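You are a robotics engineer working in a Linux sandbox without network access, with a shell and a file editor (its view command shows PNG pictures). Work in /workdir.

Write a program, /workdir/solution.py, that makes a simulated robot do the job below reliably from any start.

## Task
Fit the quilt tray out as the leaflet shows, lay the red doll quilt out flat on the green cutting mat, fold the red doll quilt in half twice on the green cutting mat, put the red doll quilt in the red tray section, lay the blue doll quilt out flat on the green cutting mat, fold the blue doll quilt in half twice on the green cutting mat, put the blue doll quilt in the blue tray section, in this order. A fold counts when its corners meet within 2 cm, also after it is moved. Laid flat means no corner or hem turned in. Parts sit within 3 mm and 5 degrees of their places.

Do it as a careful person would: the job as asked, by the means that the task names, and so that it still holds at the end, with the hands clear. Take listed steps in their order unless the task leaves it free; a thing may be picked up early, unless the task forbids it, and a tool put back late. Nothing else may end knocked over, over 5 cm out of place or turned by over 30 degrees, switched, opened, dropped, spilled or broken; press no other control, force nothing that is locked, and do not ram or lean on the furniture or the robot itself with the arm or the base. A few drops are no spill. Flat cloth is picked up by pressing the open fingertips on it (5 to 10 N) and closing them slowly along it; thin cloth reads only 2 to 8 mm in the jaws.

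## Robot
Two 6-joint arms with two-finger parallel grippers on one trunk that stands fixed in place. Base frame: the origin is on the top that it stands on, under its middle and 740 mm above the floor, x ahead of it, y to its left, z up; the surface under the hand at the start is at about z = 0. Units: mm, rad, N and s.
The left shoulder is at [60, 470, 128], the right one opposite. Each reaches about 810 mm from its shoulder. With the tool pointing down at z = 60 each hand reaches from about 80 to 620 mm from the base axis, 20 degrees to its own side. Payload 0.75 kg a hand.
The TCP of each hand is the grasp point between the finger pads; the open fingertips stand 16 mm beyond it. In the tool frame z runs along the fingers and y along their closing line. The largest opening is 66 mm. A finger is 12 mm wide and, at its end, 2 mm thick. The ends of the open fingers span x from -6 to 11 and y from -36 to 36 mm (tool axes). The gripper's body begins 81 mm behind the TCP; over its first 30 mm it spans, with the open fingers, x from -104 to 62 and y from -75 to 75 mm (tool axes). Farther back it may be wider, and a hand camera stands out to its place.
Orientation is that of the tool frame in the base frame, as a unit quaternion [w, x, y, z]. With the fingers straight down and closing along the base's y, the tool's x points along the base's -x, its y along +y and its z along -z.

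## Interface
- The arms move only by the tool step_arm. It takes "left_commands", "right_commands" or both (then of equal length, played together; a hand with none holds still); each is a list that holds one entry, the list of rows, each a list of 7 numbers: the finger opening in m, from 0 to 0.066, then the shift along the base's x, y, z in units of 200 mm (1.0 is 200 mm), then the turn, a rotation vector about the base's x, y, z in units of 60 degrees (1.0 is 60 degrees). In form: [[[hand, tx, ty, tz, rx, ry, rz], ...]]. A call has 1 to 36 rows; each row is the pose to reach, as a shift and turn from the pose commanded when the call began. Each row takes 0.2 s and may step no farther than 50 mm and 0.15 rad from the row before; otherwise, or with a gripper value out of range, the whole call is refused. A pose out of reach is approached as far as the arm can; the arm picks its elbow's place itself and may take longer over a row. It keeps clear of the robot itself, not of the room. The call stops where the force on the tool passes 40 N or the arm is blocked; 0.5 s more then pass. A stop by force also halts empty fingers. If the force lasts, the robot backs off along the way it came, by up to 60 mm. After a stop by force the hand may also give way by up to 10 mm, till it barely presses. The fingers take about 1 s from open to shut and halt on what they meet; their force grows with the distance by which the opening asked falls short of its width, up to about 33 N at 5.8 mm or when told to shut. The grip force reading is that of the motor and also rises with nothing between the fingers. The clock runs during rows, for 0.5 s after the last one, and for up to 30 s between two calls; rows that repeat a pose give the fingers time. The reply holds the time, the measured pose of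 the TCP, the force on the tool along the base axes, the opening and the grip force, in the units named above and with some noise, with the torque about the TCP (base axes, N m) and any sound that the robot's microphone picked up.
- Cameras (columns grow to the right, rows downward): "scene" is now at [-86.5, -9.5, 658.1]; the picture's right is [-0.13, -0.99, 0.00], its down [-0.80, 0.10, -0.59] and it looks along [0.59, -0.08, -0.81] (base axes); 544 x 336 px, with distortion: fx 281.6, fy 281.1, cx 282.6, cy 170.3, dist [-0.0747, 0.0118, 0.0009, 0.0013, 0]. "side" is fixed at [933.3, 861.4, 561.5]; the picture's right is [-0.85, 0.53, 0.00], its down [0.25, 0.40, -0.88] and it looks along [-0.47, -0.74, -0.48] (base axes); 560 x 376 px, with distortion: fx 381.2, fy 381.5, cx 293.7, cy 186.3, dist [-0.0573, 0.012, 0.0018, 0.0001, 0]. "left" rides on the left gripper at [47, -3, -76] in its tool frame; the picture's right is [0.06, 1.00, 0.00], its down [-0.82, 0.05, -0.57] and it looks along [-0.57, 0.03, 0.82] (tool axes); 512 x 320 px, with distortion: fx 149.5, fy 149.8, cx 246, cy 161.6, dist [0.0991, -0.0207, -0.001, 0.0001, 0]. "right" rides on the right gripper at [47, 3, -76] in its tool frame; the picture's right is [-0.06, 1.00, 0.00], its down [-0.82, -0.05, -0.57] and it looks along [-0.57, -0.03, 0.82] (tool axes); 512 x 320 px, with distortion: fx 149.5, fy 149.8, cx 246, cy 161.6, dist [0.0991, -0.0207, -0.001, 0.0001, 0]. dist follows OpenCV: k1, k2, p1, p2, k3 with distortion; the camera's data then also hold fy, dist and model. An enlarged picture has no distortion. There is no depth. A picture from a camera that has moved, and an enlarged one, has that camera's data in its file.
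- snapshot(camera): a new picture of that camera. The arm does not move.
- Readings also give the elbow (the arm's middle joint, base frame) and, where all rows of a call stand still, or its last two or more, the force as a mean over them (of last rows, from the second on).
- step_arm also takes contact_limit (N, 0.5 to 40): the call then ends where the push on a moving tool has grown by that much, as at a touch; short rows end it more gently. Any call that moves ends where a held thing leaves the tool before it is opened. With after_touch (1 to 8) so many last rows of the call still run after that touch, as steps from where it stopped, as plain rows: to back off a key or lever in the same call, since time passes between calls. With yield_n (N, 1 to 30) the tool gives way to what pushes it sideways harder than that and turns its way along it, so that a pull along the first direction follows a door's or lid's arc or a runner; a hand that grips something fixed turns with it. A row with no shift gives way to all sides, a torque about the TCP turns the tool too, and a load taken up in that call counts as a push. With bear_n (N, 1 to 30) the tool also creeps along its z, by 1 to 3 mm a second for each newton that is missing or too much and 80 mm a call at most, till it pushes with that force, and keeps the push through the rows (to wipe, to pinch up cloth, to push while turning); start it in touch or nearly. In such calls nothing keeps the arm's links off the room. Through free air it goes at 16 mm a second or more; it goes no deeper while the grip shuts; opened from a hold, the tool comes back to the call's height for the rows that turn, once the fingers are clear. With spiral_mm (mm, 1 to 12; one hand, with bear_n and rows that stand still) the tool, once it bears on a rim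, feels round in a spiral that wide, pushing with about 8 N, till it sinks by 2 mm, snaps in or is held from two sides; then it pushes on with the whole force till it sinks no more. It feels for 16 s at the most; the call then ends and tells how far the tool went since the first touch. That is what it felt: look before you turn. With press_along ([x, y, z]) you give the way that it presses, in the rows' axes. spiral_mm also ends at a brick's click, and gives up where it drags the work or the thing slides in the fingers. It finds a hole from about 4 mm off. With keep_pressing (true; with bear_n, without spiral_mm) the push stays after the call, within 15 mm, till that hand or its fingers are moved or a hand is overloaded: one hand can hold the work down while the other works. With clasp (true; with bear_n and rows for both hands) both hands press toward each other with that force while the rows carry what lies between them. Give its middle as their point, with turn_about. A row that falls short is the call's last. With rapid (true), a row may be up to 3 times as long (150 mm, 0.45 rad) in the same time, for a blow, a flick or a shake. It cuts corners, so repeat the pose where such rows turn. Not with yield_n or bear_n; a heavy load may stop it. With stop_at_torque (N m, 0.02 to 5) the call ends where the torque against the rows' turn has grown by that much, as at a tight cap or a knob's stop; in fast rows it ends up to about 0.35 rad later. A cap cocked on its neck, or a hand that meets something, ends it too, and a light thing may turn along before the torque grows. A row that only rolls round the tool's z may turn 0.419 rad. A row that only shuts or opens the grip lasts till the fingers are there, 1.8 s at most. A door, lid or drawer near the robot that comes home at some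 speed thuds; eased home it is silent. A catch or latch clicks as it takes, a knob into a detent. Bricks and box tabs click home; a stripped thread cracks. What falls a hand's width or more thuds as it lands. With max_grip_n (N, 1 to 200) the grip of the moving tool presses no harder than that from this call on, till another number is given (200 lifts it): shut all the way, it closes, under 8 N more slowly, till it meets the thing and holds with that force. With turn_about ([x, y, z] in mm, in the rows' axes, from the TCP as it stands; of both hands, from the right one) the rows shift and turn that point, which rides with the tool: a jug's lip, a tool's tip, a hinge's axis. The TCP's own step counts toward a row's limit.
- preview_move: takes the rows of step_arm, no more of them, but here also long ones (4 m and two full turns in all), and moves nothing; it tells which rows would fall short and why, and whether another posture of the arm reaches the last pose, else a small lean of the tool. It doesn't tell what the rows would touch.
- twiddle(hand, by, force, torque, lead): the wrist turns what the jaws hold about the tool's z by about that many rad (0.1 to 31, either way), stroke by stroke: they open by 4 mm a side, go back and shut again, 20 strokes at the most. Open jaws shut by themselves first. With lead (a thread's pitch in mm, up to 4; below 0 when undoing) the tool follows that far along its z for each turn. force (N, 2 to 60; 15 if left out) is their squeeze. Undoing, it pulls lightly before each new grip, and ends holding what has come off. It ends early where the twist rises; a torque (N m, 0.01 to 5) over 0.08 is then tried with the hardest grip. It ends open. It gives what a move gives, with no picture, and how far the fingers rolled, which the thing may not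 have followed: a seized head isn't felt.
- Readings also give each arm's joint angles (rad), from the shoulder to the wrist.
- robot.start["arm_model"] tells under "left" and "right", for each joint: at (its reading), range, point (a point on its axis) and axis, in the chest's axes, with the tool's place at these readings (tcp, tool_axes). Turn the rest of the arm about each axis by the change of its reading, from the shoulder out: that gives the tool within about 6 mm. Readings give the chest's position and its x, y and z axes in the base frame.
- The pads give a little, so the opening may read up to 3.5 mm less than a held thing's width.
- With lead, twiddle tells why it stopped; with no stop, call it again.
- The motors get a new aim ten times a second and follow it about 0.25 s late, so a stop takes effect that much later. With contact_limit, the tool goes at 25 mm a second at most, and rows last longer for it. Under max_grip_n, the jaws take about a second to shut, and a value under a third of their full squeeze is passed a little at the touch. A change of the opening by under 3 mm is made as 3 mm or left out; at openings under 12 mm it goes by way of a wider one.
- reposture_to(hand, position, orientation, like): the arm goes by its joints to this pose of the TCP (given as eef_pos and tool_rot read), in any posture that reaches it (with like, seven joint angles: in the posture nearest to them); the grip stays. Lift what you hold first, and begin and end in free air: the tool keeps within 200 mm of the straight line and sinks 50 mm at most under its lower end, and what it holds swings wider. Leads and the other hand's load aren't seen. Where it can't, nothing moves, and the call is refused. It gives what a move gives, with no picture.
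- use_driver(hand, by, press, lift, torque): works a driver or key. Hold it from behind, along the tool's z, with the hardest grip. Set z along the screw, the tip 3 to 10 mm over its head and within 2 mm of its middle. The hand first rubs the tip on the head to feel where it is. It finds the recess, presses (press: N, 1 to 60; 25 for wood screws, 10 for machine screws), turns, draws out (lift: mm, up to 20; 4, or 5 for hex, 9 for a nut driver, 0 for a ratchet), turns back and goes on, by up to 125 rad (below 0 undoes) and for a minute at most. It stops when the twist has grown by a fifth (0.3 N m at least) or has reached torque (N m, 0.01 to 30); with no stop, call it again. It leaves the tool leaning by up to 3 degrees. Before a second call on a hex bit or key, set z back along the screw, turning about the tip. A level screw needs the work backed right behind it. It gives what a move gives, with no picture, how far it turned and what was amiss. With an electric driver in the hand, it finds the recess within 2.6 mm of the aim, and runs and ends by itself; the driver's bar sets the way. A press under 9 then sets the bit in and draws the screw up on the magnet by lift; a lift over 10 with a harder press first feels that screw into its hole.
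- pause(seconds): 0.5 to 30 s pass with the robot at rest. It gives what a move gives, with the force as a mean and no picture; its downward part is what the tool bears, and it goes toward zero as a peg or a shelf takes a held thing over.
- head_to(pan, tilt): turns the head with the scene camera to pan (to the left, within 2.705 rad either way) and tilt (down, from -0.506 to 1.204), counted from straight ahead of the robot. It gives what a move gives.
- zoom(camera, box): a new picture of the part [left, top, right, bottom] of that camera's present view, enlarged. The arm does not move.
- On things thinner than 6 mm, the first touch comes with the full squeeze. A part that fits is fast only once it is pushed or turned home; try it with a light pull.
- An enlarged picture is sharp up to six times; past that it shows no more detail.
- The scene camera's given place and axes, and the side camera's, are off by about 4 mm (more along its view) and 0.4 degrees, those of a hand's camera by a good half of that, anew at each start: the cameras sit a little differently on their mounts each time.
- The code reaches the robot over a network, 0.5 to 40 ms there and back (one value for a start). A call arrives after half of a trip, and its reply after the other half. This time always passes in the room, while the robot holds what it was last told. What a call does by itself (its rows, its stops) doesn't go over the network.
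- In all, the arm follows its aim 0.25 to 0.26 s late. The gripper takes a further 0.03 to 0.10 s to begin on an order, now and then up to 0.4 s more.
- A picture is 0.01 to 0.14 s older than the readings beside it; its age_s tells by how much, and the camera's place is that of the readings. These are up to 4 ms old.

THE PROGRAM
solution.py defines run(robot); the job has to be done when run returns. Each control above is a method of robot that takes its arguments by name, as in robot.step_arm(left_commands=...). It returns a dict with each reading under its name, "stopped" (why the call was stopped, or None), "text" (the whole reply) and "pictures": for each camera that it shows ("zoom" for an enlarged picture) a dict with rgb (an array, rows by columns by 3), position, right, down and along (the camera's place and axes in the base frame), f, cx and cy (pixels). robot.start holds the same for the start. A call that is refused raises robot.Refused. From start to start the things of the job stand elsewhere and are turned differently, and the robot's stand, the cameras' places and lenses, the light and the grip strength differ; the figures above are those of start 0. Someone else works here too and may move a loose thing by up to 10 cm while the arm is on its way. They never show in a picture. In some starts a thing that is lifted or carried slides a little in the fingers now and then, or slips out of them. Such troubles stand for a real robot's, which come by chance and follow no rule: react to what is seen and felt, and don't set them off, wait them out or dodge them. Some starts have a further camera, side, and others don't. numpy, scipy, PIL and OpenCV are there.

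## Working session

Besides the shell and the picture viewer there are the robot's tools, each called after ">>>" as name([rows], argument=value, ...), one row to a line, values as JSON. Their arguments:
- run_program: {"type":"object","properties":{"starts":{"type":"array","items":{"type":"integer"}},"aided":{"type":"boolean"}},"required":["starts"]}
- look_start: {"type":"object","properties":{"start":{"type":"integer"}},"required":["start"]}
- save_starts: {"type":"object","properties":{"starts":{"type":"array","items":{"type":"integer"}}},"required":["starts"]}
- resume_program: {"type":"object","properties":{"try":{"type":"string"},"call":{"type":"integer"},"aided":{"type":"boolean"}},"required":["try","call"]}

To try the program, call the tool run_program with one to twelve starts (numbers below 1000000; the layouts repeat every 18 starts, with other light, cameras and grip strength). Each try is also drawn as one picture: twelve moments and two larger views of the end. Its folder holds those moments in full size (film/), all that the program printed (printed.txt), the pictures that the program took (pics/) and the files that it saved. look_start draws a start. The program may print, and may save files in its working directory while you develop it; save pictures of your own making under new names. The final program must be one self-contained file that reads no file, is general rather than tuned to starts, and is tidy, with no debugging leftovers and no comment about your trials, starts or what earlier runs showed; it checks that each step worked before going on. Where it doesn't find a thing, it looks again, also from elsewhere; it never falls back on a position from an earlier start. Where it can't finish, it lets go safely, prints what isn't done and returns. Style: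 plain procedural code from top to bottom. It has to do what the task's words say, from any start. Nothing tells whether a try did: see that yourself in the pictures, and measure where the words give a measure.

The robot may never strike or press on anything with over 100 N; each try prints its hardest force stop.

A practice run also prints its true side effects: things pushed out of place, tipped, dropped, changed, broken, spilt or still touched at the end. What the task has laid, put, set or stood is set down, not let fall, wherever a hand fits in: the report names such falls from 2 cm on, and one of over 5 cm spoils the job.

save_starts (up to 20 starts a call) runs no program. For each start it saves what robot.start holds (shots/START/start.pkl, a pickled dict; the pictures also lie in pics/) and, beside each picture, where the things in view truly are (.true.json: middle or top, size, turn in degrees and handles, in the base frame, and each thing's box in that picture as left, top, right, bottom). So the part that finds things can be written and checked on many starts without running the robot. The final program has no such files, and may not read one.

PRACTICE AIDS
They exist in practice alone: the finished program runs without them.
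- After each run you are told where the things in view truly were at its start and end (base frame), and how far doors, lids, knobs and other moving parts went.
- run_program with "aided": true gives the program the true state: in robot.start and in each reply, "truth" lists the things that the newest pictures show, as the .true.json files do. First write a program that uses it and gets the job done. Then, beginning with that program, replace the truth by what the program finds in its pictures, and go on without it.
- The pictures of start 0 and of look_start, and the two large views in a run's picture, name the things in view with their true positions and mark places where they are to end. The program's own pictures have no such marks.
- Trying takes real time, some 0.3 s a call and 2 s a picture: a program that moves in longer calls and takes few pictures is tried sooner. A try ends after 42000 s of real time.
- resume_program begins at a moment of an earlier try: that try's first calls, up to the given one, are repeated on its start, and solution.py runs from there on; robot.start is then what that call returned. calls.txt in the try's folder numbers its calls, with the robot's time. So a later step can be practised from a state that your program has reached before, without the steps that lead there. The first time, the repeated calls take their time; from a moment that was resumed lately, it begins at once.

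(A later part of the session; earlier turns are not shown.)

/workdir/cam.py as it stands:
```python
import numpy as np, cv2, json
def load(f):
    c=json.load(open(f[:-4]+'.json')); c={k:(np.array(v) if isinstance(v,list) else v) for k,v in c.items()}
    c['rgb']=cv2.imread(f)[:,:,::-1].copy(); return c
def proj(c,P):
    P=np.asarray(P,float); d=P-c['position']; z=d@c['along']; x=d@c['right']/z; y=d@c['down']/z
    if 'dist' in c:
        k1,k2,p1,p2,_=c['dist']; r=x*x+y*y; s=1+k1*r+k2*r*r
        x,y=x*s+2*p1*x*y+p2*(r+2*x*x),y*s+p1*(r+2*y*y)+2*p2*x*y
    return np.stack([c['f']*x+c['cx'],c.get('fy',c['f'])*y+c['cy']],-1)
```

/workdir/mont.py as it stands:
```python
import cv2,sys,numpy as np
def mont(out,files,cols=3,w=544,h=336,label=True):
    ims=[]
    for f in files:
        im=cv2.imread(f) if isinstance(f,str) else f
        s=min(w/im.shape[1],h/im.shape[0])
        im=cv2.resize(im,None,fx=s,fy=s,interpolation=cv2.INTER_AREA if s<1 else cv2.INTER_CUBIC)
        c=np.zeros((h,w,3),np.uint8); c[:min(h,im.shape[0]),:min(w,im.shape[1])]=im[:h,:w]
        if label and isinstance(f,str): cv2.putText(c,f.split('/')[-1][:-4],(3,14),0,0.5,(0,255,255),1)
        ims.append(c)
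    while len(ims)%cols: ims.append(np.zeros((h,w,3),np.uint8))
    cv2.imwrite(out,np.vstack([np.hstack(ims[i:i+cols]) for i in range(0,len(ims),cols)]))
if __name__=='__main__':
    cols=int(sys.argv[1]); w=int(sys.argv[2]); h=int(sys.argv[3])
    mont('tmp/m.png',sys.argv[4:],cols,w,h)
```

>>> run_program(starts=[0,2,3,7,9,12,14,15,19,22,24,31], aided=true)

```text
start 0: the program ran to its end; ended at 83 s after 100 calls; force stops 0; side effects: none; picture: runs/005_start0/film.png
truly, at the start (base frame, mm): oak quilt tray middle [379.0, -368.0, 25.0], turned -87.0 degrees; tray divider middle [290.0, -195.0, 36.0], turned 0.0 degrees; cedar block middle [420.0, -195.0, 24.0], turned 0.0 degrees; lavender block middle [480.0, -195.0, 24.0], turned 0.0 degrees; cedar block middle [540.0, -195.0, 24.0], turned 0.0 degrees; red doll quilt middle [298.0, 268.0, 20.0], its own corners [[296.0, 264.0, 3.0], [377.0, 326.0, 10.0], [418.0, 199.0, 22.0], [221.0, 178.0, 3.0]], 35% lying open; green cutting mat top [380.0, 0.0, 0.0], turned -90.0 degrees; red tray section top [275.0, -373.0, 6.0], turned -87.0 degrees; blue doll quilt middle [548.0, 261.0, 22.0], its own corners [[460.0, 265.0, 3.0], [576.0, 327.0, 3.0], [668.0, 245.0, 9.0], [546.0, 264.0, 74.0]], 28% lying open; blue tray section top [483.0, -362.0, 6.0], turned -87.0 degrees; fittings holder middle [375.0, -195.0, 10.0], turned -90.0 degrees
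truly, at the end (base frame, mm): oak quilt tray middle [379.0, -368.0, 25.0], turned -87.0 degrees; tray divider middle [290.0, -195.0, 36.0], turned 0.0 degrees; cedar block middle [420.0, -195.0, 24.0], turned 0.0 degrees; lavender block middle [480.0, -195.0, 24.0], turned 0.0 degrees; cedar block middle [540.0, -195.0, 24.0], turned 0.0 degrees; red doll quilt middle [298.0, 268.0, 20.0], its own corners [[296.0, 264.0, 3.0], [377.0, 326.0, 10.0], [418.0, 199.0, 22.0], [221.0, 178.0, 3.0]], 35% lying open; green cutting mat top [380.0, 0.0, 0.0], turned -90.0 degrees; red tray section top [275.0, -373.0, 6.0], turned -87.0 degrees; blue doll quilt middle [548.0, 261.0, 22.0], its own corners [[460.0, 265.0, 3.0], [576.0, 327.0, 3.0], [668.0, 245.0, 9.0], [546.0, 264.0, 74.0]], 28% lying open; blue tray section top [483.0, -362.0, 6.0], turned -87.0 degrees; fittings holder middle [375.0, -195.0, 10.0], turned -90.0 degrees; quilt tray leaflet middle [690.0, -50.0, 133.0], turned -90.0 degrees
wall 217.8189299106598 Thu Dec 31 00:57:01 2026

start 2: the program ran to its end; ended at 82 s after 100 calls; force stops 0; side effects: none; picture: runs/005_start2/film.png
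truly, at the start (base frame, mm): oak quilt tray middle [382.0, -418.0, 25.0], turned -91.0 degrees; tray divider middle [291.0, -233.0, 36.0], turned 0.0 degrees; cedar block middle [421.0, -234.0, 24.0], turned 0.0 degrees; lavender block middle [481.0, -234.0, 24.0], turned 0.0 degrees; cedar block middle [541.0, -234.0, 24.0], turned 0.0 degrees; red doll quilt middle [298.0, 218.0, 20.0], its own corners [[296.0, 214.0, 3.0], [377.0, 276.0, 10.0], [418.0, 149.0, 22.0], [221.0, 128.0, 3.0]], 35% lying open; green cutting mat top [380.0, -50.0, 0.0], turned -90.0 degrees; red tray section top [278.0, -416.0, 6.0], turned -91.0 degrees; blue doll quilt middle [548.0, 211.0, 22.0], its own corners [[460.0, 215.0, 3.0], [576.0, 277.0, 3.0], [668.0, 195.0, 9.0], [546.0, 214.0, 74.0]], 28% lying open; blue tray section top [486.0, -420.0, 6.0], turned -91.0 degrees; fittings holder middle [376.0, -233.0, 10.0], turned -90.0 degrees
truly, at the end (base frame, mm): oak quilt tray middle [382.0, -418.0, 25.0], turned -91.0 degrees; tray divider middle [291.0, -233.0, 36.0], turned 0.0 degrees; cedar block middle [421.0, -234.0, 24.0], turned 0.0 degrees; lavender block middle [481.0, -234.0, 24.0], turned 0.0 degrees; cedar block middle [541.0, -234.0, 24.0], turned 0.0 degrees; red doll quilt middle [298.0, 218.0, 20.0], its own corners [[296.0, 214.0, 3.0], [377.0, 276.0, 10.0], [418.0, 149.0, 22.0], [221.0, 128.0, 3.0]], 35% lying open; green cutting mat top [380.0, -50.0, 0.0], turned -90.0 degrees; red tray section top [278.0, -416.0, 6.0], turned -91.0 degrees; blue doll quilt middle [548.0, 211.0, 22.0], its own corners [[460.0, 215.0, 3.0], [576.0, 277.0, 3.0], [668.0, 195.0, 9.0], [546.0, 214.0, 74.0]], 28% lying open; blue tray section top [486.0, -420.0, 6.0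], turned -91.0 degrees; fittings holder middle [376.0, -233.0, 10.0], turned -90.0 degrees; quilt tray leaflet middle [690.0, -100.0, 133.0], turned -90.0 degrees
wall 218.27245426177979 Thu Dec 31 00:56:28 2026

start 3: the program ran to its end; ended at 89 s after 100 calls; force stops 0; side effects: none; picture: runs/005_start3/film.png
truly, at the start (base frame, mm): oak quilt tray middle [373.0, -419.0, 25.0], turned -90.0 degrees; tray divider middle [298.0, -246.0, 36.0], turned 3.0 degrees; cedar block middle [428.0, -239.0, 24.0], turned 3.0 degrees; lavender block middle [487.0, -235.0, 24.0], turned 3.0 degrees; cedar block middle [547.0, -232.0, 24.0], turned 3.0 degrees; red doll quilt middle [298.0, 218.0, 20.0], its own corners [[296.0, 214.0, 3.0], [377.0, 276.0, 10.0], [418.0, 149.0, 22.0], [221.0, 128.0, 3.0]], 35% lying open; green cutting mat top [380.0, -50.0, 0.0], turned -90.0 degrees; red tray section top [269.0, -418.0, 6.0], turned -90.0 degrees; blue doll quilt middle [548.0, 211.0, 22.0], its own corners [[460.0, 215.0, 3.0], [576.0, 277.0, 3.0], [668.0, 195.0, 9.0], [546.0, 214.0, 74.0]], 28% lying open; blue tray section top [477.0, -419.0, 6.0], turned -90.0 degrees; fittings holder middle [383.0, -241.0, 10.0], turned -87.0 degrees
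truly, at the end (base frame, mm): oak quilt tray middle [373.0, -419.0, 25.0], turned -90.0 degrees; tray divider middle [298.0, -246.0, 36.0], turned 3.0 degrees; cedar block middle [428.0, -239.0, 24.0], turned 3.0 degrees; lavender block middle [487.0, -235.0, 24.0], turned 3.0 degrees; cedar block middle [547.0, -232.0, 24.0], turned 3.0 degrees; red doll quilt middle [298.0, 218.0, 20.0], its own corners [[296.0, 214.0, 3.0], [377.0, 276.0, 10.0], [418.0, 149.0, 22.0], [221.0, 128.0, 3.0]], 35% lying open; green cutting mat top [380.0, -50.0, 0.0], turned -90.0 degrees; red tray section top [269.0, -418.0, 6.0], turned -90.0 degrees; blue doll quilt middle [548.0, 211.0, 22.0], its own corners [[460.0, 215.0, 3.0], [576.0, 277.0, 3.0], [668.0, 195.0, 9.0], [546.0, 214.0, 74.0]], 28% lying open; blue tray section top [477.0, -419.0, 6.0], turned -90.0 degrees; fittings holder middle [383.0, -241.0, 10.0], turned -87.0 degrees; quilt tray leaflet middle [690.0, -100.0, 133.0], turned -90.0 degrees
wall 227.46207571029663 Thu Dec 31 00:57:05 2026

start 7: the program ran to its end; ended at 84 s after 100 calls; force stops 0; side effects: none; picture: runs/005_start7/film.png
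truly, at the start (base frame, mm): oak quilt tray middle [385.0, -360.0, 25.0], turned -90.0 degrees; tray divider middle [295.0, -192.0, 36.0], turned -1.0 degrees; cedar block middle [425.0, -194.0, 24.0], turned -1.0 degrees; lavender block middle [485.0, -195.0, 24.0], turned -1.0 degrees; cedar block middle [545.0, -196.0, 24.0], turned -1.0 degrees; red doll quilt middle [298.0, 268.0, 20.0], its own corners [[296.0, 264.0, 3.0], [377.0, 326.0, 10.0], [418.0, 199.0, 22.0], [221.0, 178.0, 3.0]], 35% lying open; green cutting mat top [380.0, 0.0, 0.0], turned -90.0 degrees; red tray section top [281.0, -360.0, 6.0], turned -90.0 degrees; blue doll quilt middle [548.0, 261.0, 22.0], its own corners [[460.0, 265.0, 3.0], [576.0, 327.0, 3.0], [668.0, 245.0, 9.0], [546.0, 264.0, 74.0]], 28% lying open; blue tray section top [489.0, -360.0, 6.0], turned -90.0 degrees; fittings holder middle [380.0, -194.0, 10.0], turned -91.0 degrees; quilt tray leaflet middle [690.0, -50.0, 133.0], turned -90.0 degrees
truly, at the end (base frame, mm): oak quilt tray middle [385.0, -360.0, 25.0], turned -90.0 degrees; tray divider middle [295.0, -192.0, 36.0], turned -1.0 degrees; cedar block middle [425.0, -194.0, 24.0], turned -1.0 degrees; lavender block middle [485.0, -195.0, 24.0], turned -1.0 degrees; cedar block middle [545.0, -196.0, 24.0], turned -1.0 degrees; red doll quilt middle [298.0, 268.0, 20.0], its own corners [[296.0, 264.0, 3.0], [377.0, 326.0, 10.0], [418.0, 199.0, 22.0], [221.0, 178.0, 3.0]], 35% lying open; green cutting mat top [380.0, 0.0, 0.0], turned -90.0 degrees; red tray section top [281.0, -360.0, 6.0], turned -90.0 degrees; blue doll quilt middle [548.0, 261.0, 22.0], its own corners [[460.0, 265.0, 3.0], [576.0, 327.0, 3.0], [668.0, 245.0, 9.0], [546.0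, 264.0, 74.0]], 28% lying open; blue tray section top [489.0, -360.0, 6.0], turned -90.0 degrees; fittings holder middle [380.0, -194.0, 10.0], turned -91.0 degrees; quilt tray leaflet middle [690.0, -50.0, 133.0], turned -90.0 degrees
wall 221.80993008613586 Thu Dec 31 00:56:30 2026

start 9: the program ran to its end; ended at 89 s after 100 calls; force stops 0; side effects: none; picture: runs/005_start9/film.png
truly, at the start (base frame, mm): oak quilt tray middle [380.0, -418.0, 25.0], turned -92.0 degrees; tray divider middle [306.0, -229.0, 36.0], turned -2.0 degrees; cedar block middle [436.0, -234.0, 24.0], turned -2.0 degrees; lavender block middle [496.0, -236.0, 24.0], turned -2.0 degrees; cedar block middle [556.0, -238.0, 24.0], turned -2.0 degrees; red doll quilt middle [298.0, 218.0, 20.0], its own corners [[296.0, 214.0, 3.0], [377.0, 276.0, 10.0], [418.0, 149.0, 22.0], [221.0, 128.0, 3.0]], 35% lying open; green cutting mat top [380.0, -50.0, 0.0], turned -90.0 degrees; red tray section top [276.0, -414.0, 6.0], turned -92.0 degrees; blue doll quilt middle [548.0, 211.0, 22.0], its own corners [[460.0, 215.0, 3.0], [576.0, 277.0, 3.0], [668.0, 195.0, 9.0], [546.0, 214.0, 74.0]], 28% lying open; blue tray section top [484.0, -422.0, 6.0], turned -92.0 degrees; fittings holder middle [391.0, -232.0, 10.0], turned -92.0 degrees
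truly, at the end (base frame, mm): oak quilt tray middle [380.0, -418.0, 25.0], turned -92.0 degrees; tray divider middle [306.0, -229.0, 36.0], turned -2.0 degrees; cedar block middle [436.0, -234.0, 24.0], turned -2.0 degrees; lavender block middle [496.0, -236.0, 24.0], turned -2.0 degrees; cedar block middle [556.0, -238.0, 24.0], turned -2.0 degrees; red doll quilt middle [298.0, 218.0, 20.0], its own corners [[296.0, 214.0, 3.0], [377.0, 276.0, 10.0], [418.0, 149.0, 22.0], [221.0, 128.0, 3.0]], 35% lying open; green cutting mat top [380.0, -50.0, 0.0], turned -90.0 degrees; red tray section top [276.0, -414.0, 6.0], turned -92.0 degrees; blue doll quilt middle [548.0, 211.0, 22.0], its own corners [[460.0, 215.0, 3.0], [576.0, 277.0, 3.0], [668.0, 195.0, 9.0], [546.0, 214.0, 74.0]], 28% lying open; blue tray section top [484.0, -422.0, 6.0], turned -92.0 degrees; fittings holder middle [391.0, -232.0, 10.0], turned -92.0 degrees; quilt tray leaflet middle [690.0, -100.0, 133.0], turned -90.0 degrees
wall 232.85486245155334 Thu Dec 31 00:57:04 2026

start 12: the program ran to its end; ended at 87 s after 100 calls; force stops 0; side effects: none; picture: runs/005_start12/film.png
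truly, at the start (base frame, mm): oak quilt tray middle [372.0, -356.0, 25.0], turned -89.0 degrees; tray divider middle [290.0, -195.0, 36.0], turned 0.0 degrees; cedar block middle [420.0, -195.0, 24.0], turned 0.0 degrees; lavender block middle [480.0, -195.0, 24.0], turned 0.0 degrees; cedar block middle [540.0, -195.0, 24.0], turned 0.0 degrees; red doll quilt middle [298.0, 268.0, 20.0], its own corners [[296.0, 264.0, 3.0], [377.0, 326.0, 10.0], [418.0, 199.0, 22.0], [221.0, 178.0, 3.0]], 35% lying open; green cutting mat top [380.0, 0.0, 0.0], turned -90.0 degrees; red tray section top [268.0, -357.0, 6.0], turned -89.0 degrees; blue doll quilt middle [548.0, 261.0, 22.0], its own corners [[460.0, 265.0, 3.0], [576.0, 327.0, 3.0], [668.0, 245.0, 9.0], [546.0, 264.0, 74.0]], 28% lying open; blue tray section top [476.0, -355.0, 6.0], turned -89.0 degrees; fittings holder middle [375.0, -195.0, 10.0], turned -90.0 degrees
truly, at the end (base frame, mm): oak quilt tray middle [372.0, -356.0, 25.0], turned -89.0 degrees; tray divider middle [290.0, -195.0, 36.0], turned 0.0 degrees; cedar block middle [420.0, -195.0, 24.0], turned 0.0 degrees; lavender block middle [480.0, -195.0, 24.0], turned 0.0 degrees; cedar block middle [540.0, -195.0, 24.0], turned 0.0 degrees; red doll quilt middle [298.0, 268.0, 20.0], its own corners [[296.0, 264.0, 3.0], [377.0, 326.0, 10.0], [418.0, 199.0, 22.0], [221.0, 178.0, 3.0]], 35% lying open; green cutting mat top [380.0, 0.0, 0.0], turned -90.0 degrees; red tray section top [268.0, -357.0, 6.0], turned -89.0 degrees; blue doll quilt middle [548.0, 261.0, 22.0], its own corners [[460.0, 265.0, 3.0], [576.0, 327.0, 3.0], [668.0, 245.0, 9.0], [546.0, 264.0, 74.0]], 28% lying open; blue tray section top [476.0, -355.0, 6.0],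 turned -89.0 degrees; fittings holder middle [375.0, -195.0, 10.0], turned -90.0 degrees; quilt tray leaflet middle [690.0, -50.0, 133.0], turned -90.0 degrees
wall 221.49083471298218 Thu Dec 31 00:56:33 2026

start 14: the program ran to its end; ended at 92 s after 100 calls; force stops 0; side effects: none; picture: runs/005_start14/film.png
truly, at the start (base frame, mm): oak quilt tray middle [379.0, -370.0, 25.0], turned -93.0 degrees; tray divider middle [290.0, -195.0, 36.0], turned 0.0 degrees; cedar block middle [420.0, -195.0, 24.0], turned 0.0 degrees; lavender block middle [480.0, -195.0, 24.0], turned 0.0 degrees; cedar block middle [540.0, -195.0, 24.0], turned 0.0 degrees; red doll quilt middle [298.0, 268.0, 20.0], its own corners [[296.0, 264.0, 3.0], [377.0, 326.0, 10.0], [418.0, 199.0, 22.0], [221.0, 178.0, 3.0]], 35% lying open; green cutting mat top [380.0, 0.0, 0.0], turned -90.0 degrees; red tray section top [275.0, -364.0, 6.0], turned -93.0 degrees; blue doll quilt middle [548.0, 261.0, 22.0], its own corners [[460.0, 265.0, 3.0], [576.0, 327.0, 3.0], [668.0, 245.0, 9.0], [546.0, 264.0, 74.0]], 28% lying open; blue tray section top [483.0, -375.0, 6.0], turned -93.0 degrees; fittings holder middle [375.0, -195.0, 10.0], turned -90.0 degrees; quilt tray leaflet middle [689.0, -31.0, 133.0], turned -90.0 degrees
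truly, at the end (base frame, mm): oak quilt tray middle [379.0, -370.0, 25.0], turned -93.0 degrees; tray divider middle [290.0, -195.0, 36.0], turned 0.0 degrees; cedar block middle [420.0, -195.0, 24.0], turned 0.0 degrees; lavender block middle [480.0, -195.0, 24.0], turned 0.0 degrees; cedar block middle [540.0, -195.0, 24.0], turned 0.0 degrees; red doll quilt middle [298.0, 268.0, 20.0], its own corners [[296.0, 264.0, 3.0], [377.0, 326.0, 10.0], [418.0, 199.0, 22.0], [221.0, 178.0, 3.0]], 35% lying open; green cutting mat top [380.0, 0.0, 0.0], turned -90.0 degrees; red tray section top [275.0, -364.0, 6.0], turned -93.0 degrees; blue doll quilt middle [548.0, 261.0, 22.0], its own corners [[460.0, 265.0, 3.0], [576.0, 327.0, 3.0], [668.0, 245.0, 9.0], [546.0, 264.0, 74.0]], 28% lying open; blue tray section top [483.0, -375.0, 6.0], turned -93.0 degrees; fittings holder middle [375.0, -195.0, 10.0], turned -90.0 degrees; quilt tray leaflet middle [689.0, -31.0, 133.0], turned -90.0 degrees
wall 243.40735363960266 Thu Dec 31 00:56:30 2026

start 15: the program ran to its end; ended at 83 s after 100 calls; force stops 0; side effects: none; picture: runs/005_start15/film.png
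truly, at the start (base frame, mm): oak quilt tray middle [379.0, -417.0, 25.0], turned -90.0 degrees; tray divider middle [299.0, -245.0, 36.0], turned 6.0 degrees; cedar block middle [429.0, -231.0, 24.0], turned 6.0 degrees; lavender block middle [488.0, -225.0, 24.0], turned 6.0 degrees; cedar block middle [548.0, -218.0, 24.0], turned 6.0 degrees; red doll quilt middle [298.0, 218.0, 20.0], its own corners [[296.0, 214.0, 3.0], [377.0, 276.0, 10.0], [418.0, 149.0, 22.0], [221.0, 128.0, 3.0]], 35% lying open; green cutting mat top [380.0, -50.0, 0.0], turned -90.0 degrees; red tray section top [275.0, -418.0, 6.0], turned -90.0 degrees; blue doll quilt middle [548.0, 211.0, 22.0], its own corners [[460.0, 215.0, 3.0], [576.0, 277.0, 3.0], [668.0, 195.0, 9.0], [546.0, 214.0, 74.0]], 28% lying open; blue tray section top [483.0, -417.0, 6.0], turned -90.0 degrees; fittings holder middle [384.0, -236.0, 10.0], turned -84.0 degrees
truly, at the end (base frame, mm): oak quilt tray middle [379.0, -417.0, 25.0], turned -90.0 degrees; tray divider middle [299.0, -245.0, 36.0], turned 6.0 degrees; cedar block middle [429.0, -231.0, 24.0], turned 6.0 degrees; lavender block middle [488.0, -225.0, 24.0], turned 6.0 degrees; cedar block middle [548.0, -218.0, 24.0], turned 6.0 degrees; red doll quilt middle [298.0, 218.0, 20.0], its own corners [[296.0, 214.0, 3.0], [377.0, 276.0, 10.0], [418.0, 149.0, 22.0], [221.0, 128.0, 3.0]], 35% lying open; green cutting mat top [380.0, -50.0, 0.0], turned -90.0 degrees; red tray section top [275.0, -418.0, 6.0], turned -90.0 degrees; blue doll quilt middle [548.0, 211.0, 22.0], its own corners [[460.0, 215.0, 3.0], [576.0, 277.0, 3.0], [668.0, 195.0, 9.0], [546.0, 214.0, 74.0]], 28% lying open; blue tray section top [483.0, -417.0, 6.0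], turned -90.0 degrees; fittings holder middle [384.0, -236.0, 10.0], turned -84.0 degrees; quilt tray leaflet middle [690.0, -100.0, 133.0], turned -90.0 degrees
wall 219.1623899936676 Thu Dec 31 00:57:05 2026

start 19: the program ran to its end; ended at 85 s after 100 calls; force stops 0; side effects: none; picture: runs/005_start19/film.png
truly, at the start (base frame, mm): oak quilt tray middle [375.0, -366.0, 25.0], turned -91.0 degrees; tray divider middle [290.0, -195.0, 36.0], turned 0.0 degrees; cedar block middle [420.0, -195.0, 24.0], turned 0.0 degrees; lavender block middle [480.0, -195.0, 24.0], turned 0.0 degrees; cedar block middle [540.0, -195.0, 24.0], turned 0.0 degrees; red doll quilt middle [298.0, 268.0, 20.0], its own corners [[296.0, 264.0, 3.0], [377.0, 326.0, 10.0], [418.0, 199.0, 22.0], [221.0, 178.0, 3.0]], 35% lying open; green cutting mat top [380.0, 0.0, 0.0], turned -90.0 degrees; red tray section top [271.0, -365.0, 6.0], turned -91.0 degrees; blue doll quilt middle [548.0, 261.0, 22.0], its own corners [[460.0, 265.0, 3.0], [576.0, 327.0, 3.0], [668.0, 245.0, 9.0], [546.0, 264.0, 74.0]], 28% lying open; blue tray section top [479.0, -368.0, 6.0], turned -91.0 degrees; fittings holder middle [375.0, -195.0, 10.0], turned -90.0 degrees; quilt tray leaflet middle [682.0, -31.0, 133.0], turned -90.0 degrees
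truly, at the end (base frame, mm): oak quilt tray middle [375.0, -366.0, 25.0], turned -91.0 degrees; tray divider middle [290.0, -195.0, 36.0], turned 0.0 degrees; cedar block middle [420.0, -195.0, 24.0], turned 0.0 degrees; lavender block middle [480.0, -195.0, 24.0], turned 0.0 degrees; cedar block middle [540.0, -195.0, 24.0], turned 0.0 degrees; red doll quilt middle [298.0, 268.0, 20.0], its own corners [[296.0, 264.0, 3.0], [377.0, 326.0, 10.0], [418.0, 199.0, 22.0], [221.0, 178.0, 3.0]], 35% lying open; green cutting mat top [380.0, 0.0, 0.0], turned -90.0 degrees; red tray section top [271.0, -365.0, 6.0], turned -91.0 degrees; blue doll quilt middle [548.0, 261.0, 22.0], its own corners [[460.0, 265.0, 3.0], [576.0, 327.0, 3.0], [668.0, 245.0, 9.0], [546.0, 264.0, 74.0]], 28% lying open; blue tray section top [479.0, -368.0, 6.0], turned -91.0 degrees; fittings holder middle [375.0, -195.0, 10.0], turned -90.0 degrees; quilt tray leaflet middle [682.0, -31.0, 133.0], turned -90.0 degrees
wall 216.60887002944946 Thu Dec 31 00:56:33 2026

start 22: the program ran to its end; ended at 90 s after 100 calls; force stops 0; side effects: none; picture: runs/005_start22/film.png
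truly, at the start (base frame, mm): oak quilt tray middle [379.0, -410.0, 25.0], turned -90.0 degrees; tray divider middle [305.0, -236.0, 36.0], turned 0.0 degrees; cedar block middle [435.0, -236.0, 24.0], turned 0.0 degrees; lavender block middle [495.0, -236.0, 24.0], turned 0.0 degrees; cedar block middle [555.0, -236.0, 24.0], turned 0.0 degrees; red doll quilt middle [298.0, 218.0, 20.0], its own corners [[296.0, 214.0, 3.0], [377.0, 276.0, 10.0], [418.0, 149.0, 22.0], [221.0, 128.0, 3.0]], 35% lying open; green cutting mat top [380.0, -50.0, 0.0], turned -90.0 degrees; red tray section top [275.0, -409.0, 6.0], turned -90.0 degrees; blue doll quilt middle [548.0, 211.0, 22.0], its own corners [[460.0, 215.0, 3.0], [576.0, 277.0, 3.0], [668.0, 195.0, 9.0], [546.0, 214.0, 74.0]], 28% lying open; blue tray section top [483.0, -410.0, 6.0], turned -90.0 degrees; fittings holder middle [390.0, -236.0, 10.0], turned -90.0 degrees
truly, at the end (base frame, mm): oak quilt tray middle [379.0, -410.0, 25.0], turned -90.0 degrees; tray divider middle [305.0, -236.0, 36.0], turned 0.0 degrees; cedar block middle [435.0, -236.0, 24.0], turned 0.0 degrees; lavender block middle [495.0, -236.0, 24.0], turned 0.0 degrees; cedar block middle [555.0, -236.0, 24.0], turned 0.0 degrees; red doll quilt middle [298.0, 218.0, 20.0], its own corners [[296.0, 214.0, 3.0], [377.0, 276.0, 10.0], [418.0, 149.0, 22.0], [221.0, 128.0, 3.0]], 35% lying open; green cutting mat top [380.0, -50.0, 0.0], turned -90.0 degrees; red tray section top [275.0, -409.0, 6.0], turned -90.0 degrees; blue doll quilt middle [548.0, 211.0, 22.0], its own corners [[460.0, 215.0, 3.0], [576.0, 277.0, 3.0], [668.0, 195.0, 9.0], [546.0, 214.0, 74.0]], 28% lying open; blue tray section top [483.0, -410.0, 6.0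], turned -90.0 degrees; fittings holder middle [390.0, -236.0, 10.0], turned -90.0 degrees; quilt tray leaflet middle [690.0, -100.0, 133.0], turned -90.0 degrees
wall 236.4496066570282 Thu Dec 31 00:56:30 2026

start 24: the program ran to its end; ended at 85 s after 100 calls; force stops 0; side effects: none; picture: runs/005_start24/film.png
truly, at the start (base frame, mm): oak quilt tray middle [380.0, -412.0, 25.0], turned -90.0 degrees; tray divider middle [291.0, -224.0, 36.0], turned -1.0 degrees; cedar block middle [421.0, -225.0, 24.0], turned -1.0 degrees; lavender block middle [481.0, -226.0, 24.0], turned -1.0 degrees; cedar block middle [541.0, -227.0, 24.0], turned -1.0 degrees; red doll quilt middle [298.0, 218.0, 20.0], its own corners [[296.0, 214.0, 3.0], [377.0, 276.0, 10.0], [418.0, 149.0, 22.0], [221.0, 128.0, 3.0]], 35% lying open; green cutting mat top [380.0, -50.0, 0.0], turned -90.0 degrees; red tray section top [276.0, -412.0, 6.0], turned -90.0 degrees; blue doll quilt middle [548.0, 211.0, 22.0], its own corners [[460.0, 215.0, 3.0], [576.0, 277.0, 3.0], [668.0, 195.0, 9.0], [546.0, 214.0, 74.0]], 28% lying open; blue tray section top [484.0, -412.0, 6.0], turned -90.0 degrees; fittings holder middle [376.0, -225.0, 10.0], turned -91.0 degrees; quilt tray leaflet middle [690.0, -100.0, 133.0], turned -90.0 degrees
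truly, at the end (base frame, mm): oak quilt tray middle [380.0, -412.0, 25.0], turned -90.0 degrees; tray divider middle [291.0, -224.0, 36.0], turned -1.0 degrees; cedar block middle [421.0, -225.0, 24.0], turned -1.0 degrees; lavender block middle [481.0, -226.0, 24.0], turned -1.0 degrees; cedar block middle [541.0, -227.0, 24.0], turned -1.0 degrees; red doll quilt middle [298.0, 218.0, 20.0], its own corners [[296.0, 214.0, 3.0], [377.0, 276.0, 10.0], [418.0, 149.0, 22.0], [221.0, 128.0, 3.0]], 35% lying open; green cutting mat top [380.0, -50.0, 0.0], turned -90.0 degrees; red tray section top [276.0, -412.0, 6.0], turned -90.0 degrees; blue doll quilt middle [548.0, 211.0, 22.0], its own corners [[460.0, 215.0, 3.0], [576.0, 277.0, 3.0], [668.0, 195.0, 9.0], [546.0, 214.0, 74.0]], 28% lying open; blue tray section top [484.0, -412.0, 6.0], turned -90.0 degrees; fittings holder middle [376.0, -225.0, 10.0], turned -91.0 degrees; quilt tray leaflet middle [690.0, -100.0, 133.0], turned -90.0 degrees
wall 213.0839238166809 Thu Dec 31 00:57:07 2026

start 31: the program ran to its end; ended at 91 s after 100 calls; force stops 0; side effects: none; picture: runs/005_start31/film.png
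truly, at the start (base frame, mm): oak quilt tray middle [378.0, -359.0, 25.0], turned -90.0 degrees; tray divider middle [290.0, -195.0, 36.0], turned 0.0 degrees; cedar block middle [420.0, -195.0, 24.0], turned 0.0 degrees; lavender block middle [480.0, -195.0, 24.0], turned 0.0 degrees; cedar block middle [540.0, -195.0, 24.0], turned 0.0 degrees; red doll quilt middle [298.0, 268.0, 20.0], its own corners [[296.0, 264.0, 3.0], [377.0, 326.0, 10.0], [418.0, 199.0, 22.0], [221.0, 178.0, 3.0]], 35% lying open; green cutting mat top [380.0, 0.0, 0.0], turned -90.0 degrees; red tray section top [274.0, -360.0, 6.0], turned -90.0 degrees; blue doll quilt middle [548.0, 261.0, 22.0], its own corners [[460.0, 265.0, 3.0], [576.0, 327.0, 3.0], [668.0, 245.0, 9.0], [546.0, 264.0, 74.0]], 28% lying open; blue tray section top [482.0, -359.0, 6.0], turned -90.0 degrees; fittings holder middle [375.0, -195.0, 10.0], turned -90.0 degrees; quilt tray leaflet middle [690.0, -50.0, 133.0], turned -90.0 degrees
truly, at the end (base frame, mm): oak quilt tray middle [378.0, -359.0, 25.0], turned -90.0 degrees; tray divider middle [290.0, -195.0, 36.0], turned 0.0 degrees; cedar block middle [420.0, -195.0, 24.0], turned 0.0 degrees; lavender block middle [480.0, -195.0, 24.0], turned 0.0 degrees; cedar block middle [540.0, -195.0, 24.0], turned 0.0 degrees; red doll quilt middle [298.0, 268.0, 20.0], its own corners [[296.0, 264.0, 3.0], [377.0, 326.0, 10.0], [418.0, 199.0, 22.0], [221.0, 178.0, 3.0]], 35% lying open; green cutting mat top [380.0, 0.0, 0.0], turned -90.0 degrees; red tray section top [274.0, -360.0, 6.0], turned -90.0 degrees; blue doll quilt middle [548.0, 261.0, 22.0], its own corners [[460.0, 265.0, 3.0], [576.0, 327.0, 3.0], [668.0, 245.0, 9.0], [546.0, 264.0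, 74.0]], 28% lying open; blue tray section top [482.0, -359.0, 6.0], turned -90.0 degrees; fittings holder middle [375.0, -195.0, 10.0], turned -90.0 degrees; quilt tray leaflet middle [690.0, -50.0, 133.0], turned -90.0 degrees
wall 232.83115816116333 Thu Dec 31 00:57:03 2026
```

```bash
cd /workdir; ls runs/005_start0/pics/*.png | xargs -n1 basename | tr '\n' ' ' | tail -c 700; python3 mont.py 3 512 320 runs/005_start0/pics/{004,005,006,070,074,078,082,086,090,091,094,095}_*.png
```

```text
g 009_left.png 012_left.png 014_left.png 016_left.png 019_left.png 021_left.png 023_left.png 026_left.png 028_left.png 030_left.png 032_left.png 035_left.png 037_left.png 039_left.png 045_right.png 048_right.png 050_right.png 053_right.png 055_right.png 057_right.png 060_right.png 062_right.png 064_right.png 067_right.png 069_right.png 072_right.png 074_right.png 076_right.png 081_zoom.png 082_zoom.png 083_right.png 085_zoom.png 086_zoom.png 087_right.png 089_zoom.png 090_zoom.png 091_right.png 094_zoom.png 095_zoom.png 096_right.png 098_zoom.png 099_zoom.png 100_right.png 102_zoom.png 103_zoom.png 104_right.png 107_zoom.png 108_zoom.png 109_right.png 111_zoom.png 112_zoom.png 113_right.png [ WARN:0@0.030] global loadsave.cpp:275 findDecoder imread_('runs/005_start0/pics/070_*.png'): can't open/read file: check file path/integrity
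Traceback (most recent call last):
  File "/workdir/mont.py", line 15, in <module>
    mont('tmp/m.png',sys.argv[4:],cols,w,h)
    ~~~~^^^^^^^^^^^^^^^^^^^^^^^^^^^^^^^^^^^
  File "/workdir/mont.py", line 6, in mont
    s=min(w/im.shape[1],h/im.shape[0])
            ^^^^^^^^
AttributeError: 'NoneType' object has no attribute 'shape'
```

```bash
cd /workdir; python3 mont.py 3 512 320 runs/005_start0/pics/{004,005,006,081,085,086,094,098,102,107,108,111}_*.png
```

```text
(no output)
```

View /workdir/tmp/m.png

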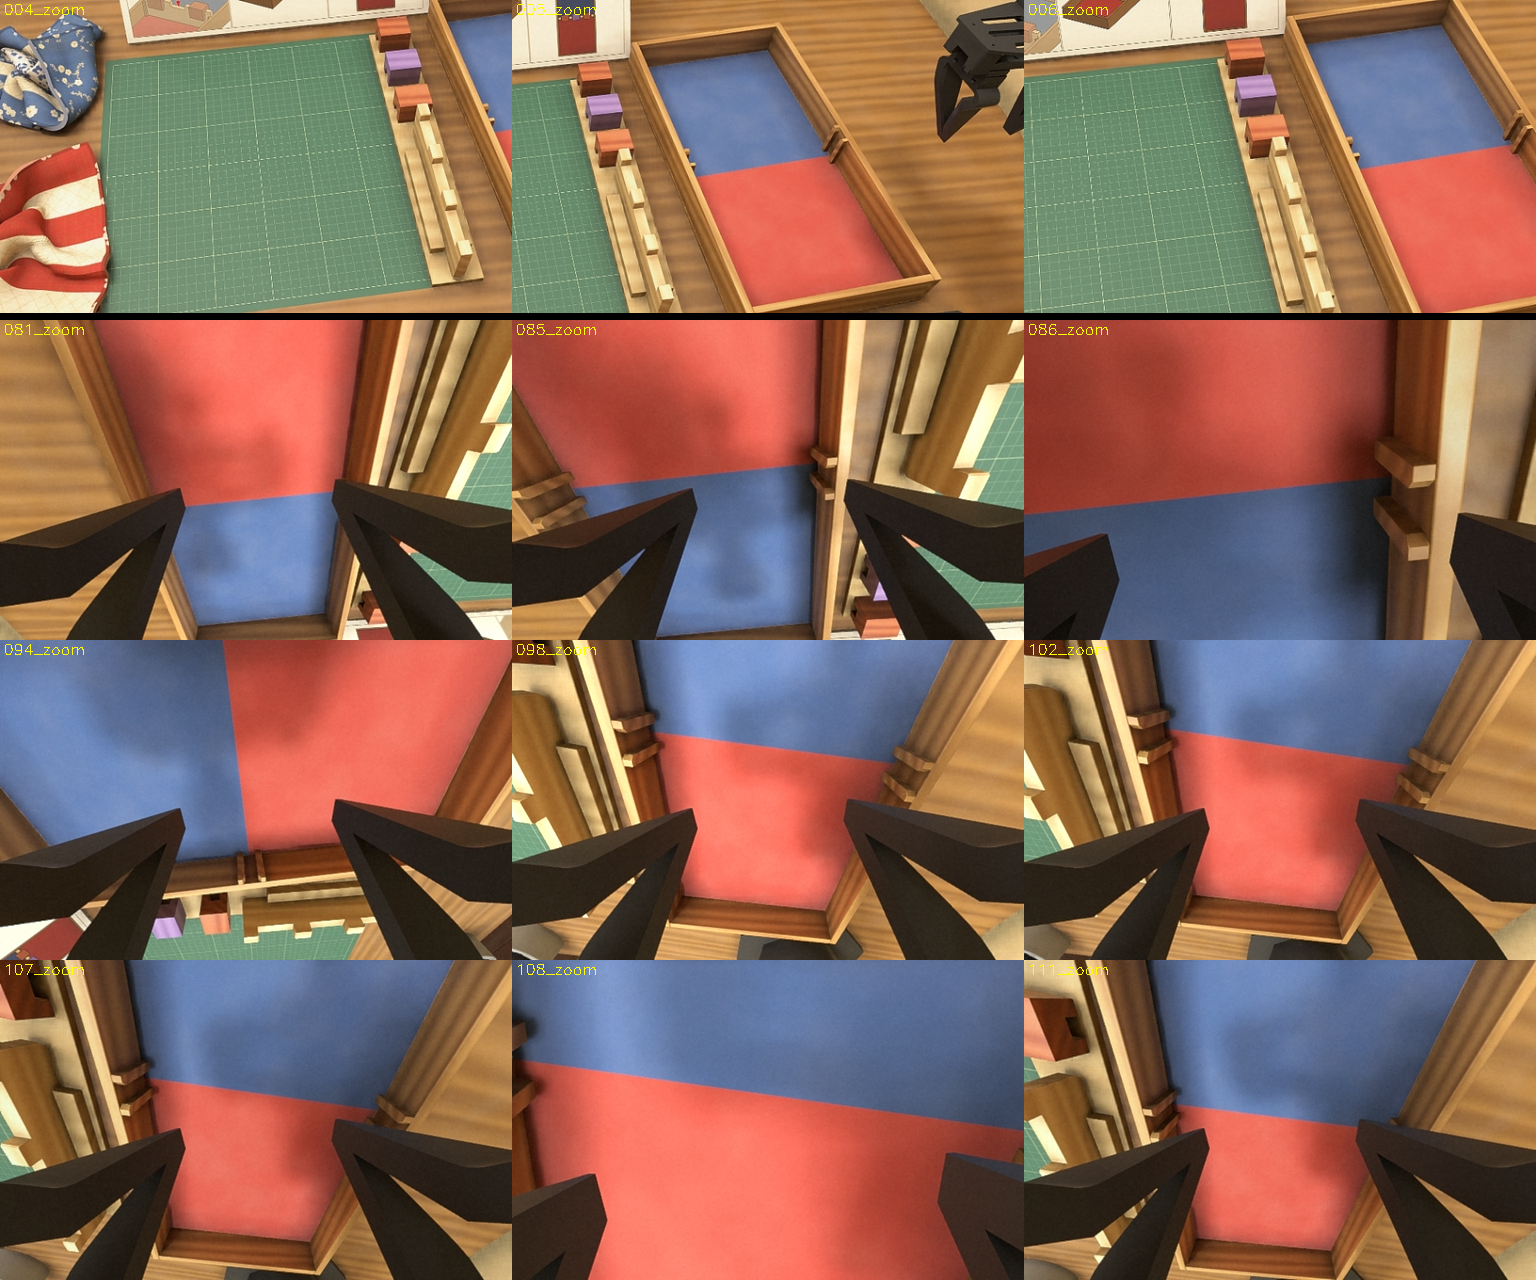

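```bash
cd /workdir; cat >> cam.py <<'E'
def rect(c,x0,x1,y0,y1,z=0,s=2):
    xs=np.arange(x1,x0,-1/s); ys=np.arange(y1,y0,-1/s)
    X,Y=np.meshgrid(xs,ys,indexing='ij')
    u=proj(c,np.stack([X,Y,np.full_like(X,z)],-1)).astype(np.float32)
    return cv2.remap(np.ascontiguousarray(c['rgb']),u[...,0],u[...,1],cv2.INTER_CUBIC)
E
python3 -c "
from cam import *
c=load('runs/005_start0/pics/004_zoom.png')
im=rect(c,160,600,-220,220)
cv2.imwrite('tmp/m.png',im[:,:,::-1])
from scipy.signal import find_peaks
g=im[...,0].astype(float)
p=g[:,300:500].mean(1); k,pr=find_peaks(p,prominence=3); print([(600-a/2,int(b)) for a,b in zip(k.tolist(),pr['prominences'])])
p=g[350:550].mean(0); k,pr=find_peaks(p,prominence=3); print([(220-a/2,int(b)) for a,b in zip(k.tolist(),pr['prominences'])])
"
```

```text
[(597.5, 17), (581.0, 86), (569.0, 8), (557.0, 31), (546.5, 9), (537.0, 10), (526.5, 8), (517.0, 8), (506.5, 11), (497.0, 33), (487.0, 8), (477.0, 9), (467.0, 9), (457.0, 10), (447.0, 12), (437.0, 35), (427.0, 10), (417.0, 10), (407.0, 10), (397.0, 12), (387.0, 10), (381.0, 5), (377.0, 36), (373.0, 3), (367.0, 10), (357.5, 10), (347.5, 11), (337.5, 10), (327.5, 14), (321.0, 3), (317.5, 40), (314.0, 3), (307.5, 11), (297.5, 12), (287.5, 11), (277.5, 13), (267.5, 13), (258.0, 41), (248.0, 12), (238.0, 12), (228.0, 12), (218.0, 11), (208.0, 15), (198.0, 63), (195.0, 6), (188.0, 24)]
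[(208.0, 3), (180.0, 23), (170.0, 11), (160.0, 16), (150.0, 13), (140.0, 11), (130.5, 12), (120.0, 73), (117.5, 3), (110.5, 18), (105.5, 3), (100.5, 13), (90.5, 16), (80.5, 12), (74.0, 3), (71.0, 13), (67.5, 3), (61.0, 54), (51.0, 16), (41.0, 13), (36.0, 3), (31.0, 13), (28.0, 3), (21.5, 15), (11.5, 14), (4.5, 4), (1.5, 47), (-1.5, 5), (-8.5, 18), (-18.5, 14), (-28.5, 13), (-33.5, 4), (-38.0, 13), (-41.5, 3), (-48.0, 15), (-55.0, 3), (-58.0, 49), (-64.5, 3), (-68.0, 15), (-71.0, 3), (-78.0, 14), (-88.0, 20), (-98.0, 13), (-103.0, 4), (-107.5, 14), (-111.0, 4), (-117.5, 50), (-127.5, 18), (-134.0, 3), (-137.5, 13), (-141.0, 3), (-147.5, 14), (-157.5, 11), (-167.5, 97), (-170.0, 3), (-175.5, 28), (-193.5, 5), (-198.5, 8), (-202.0, 12), (-206.0, 4), (-212.5, 38), (-217.0, 13)]
```

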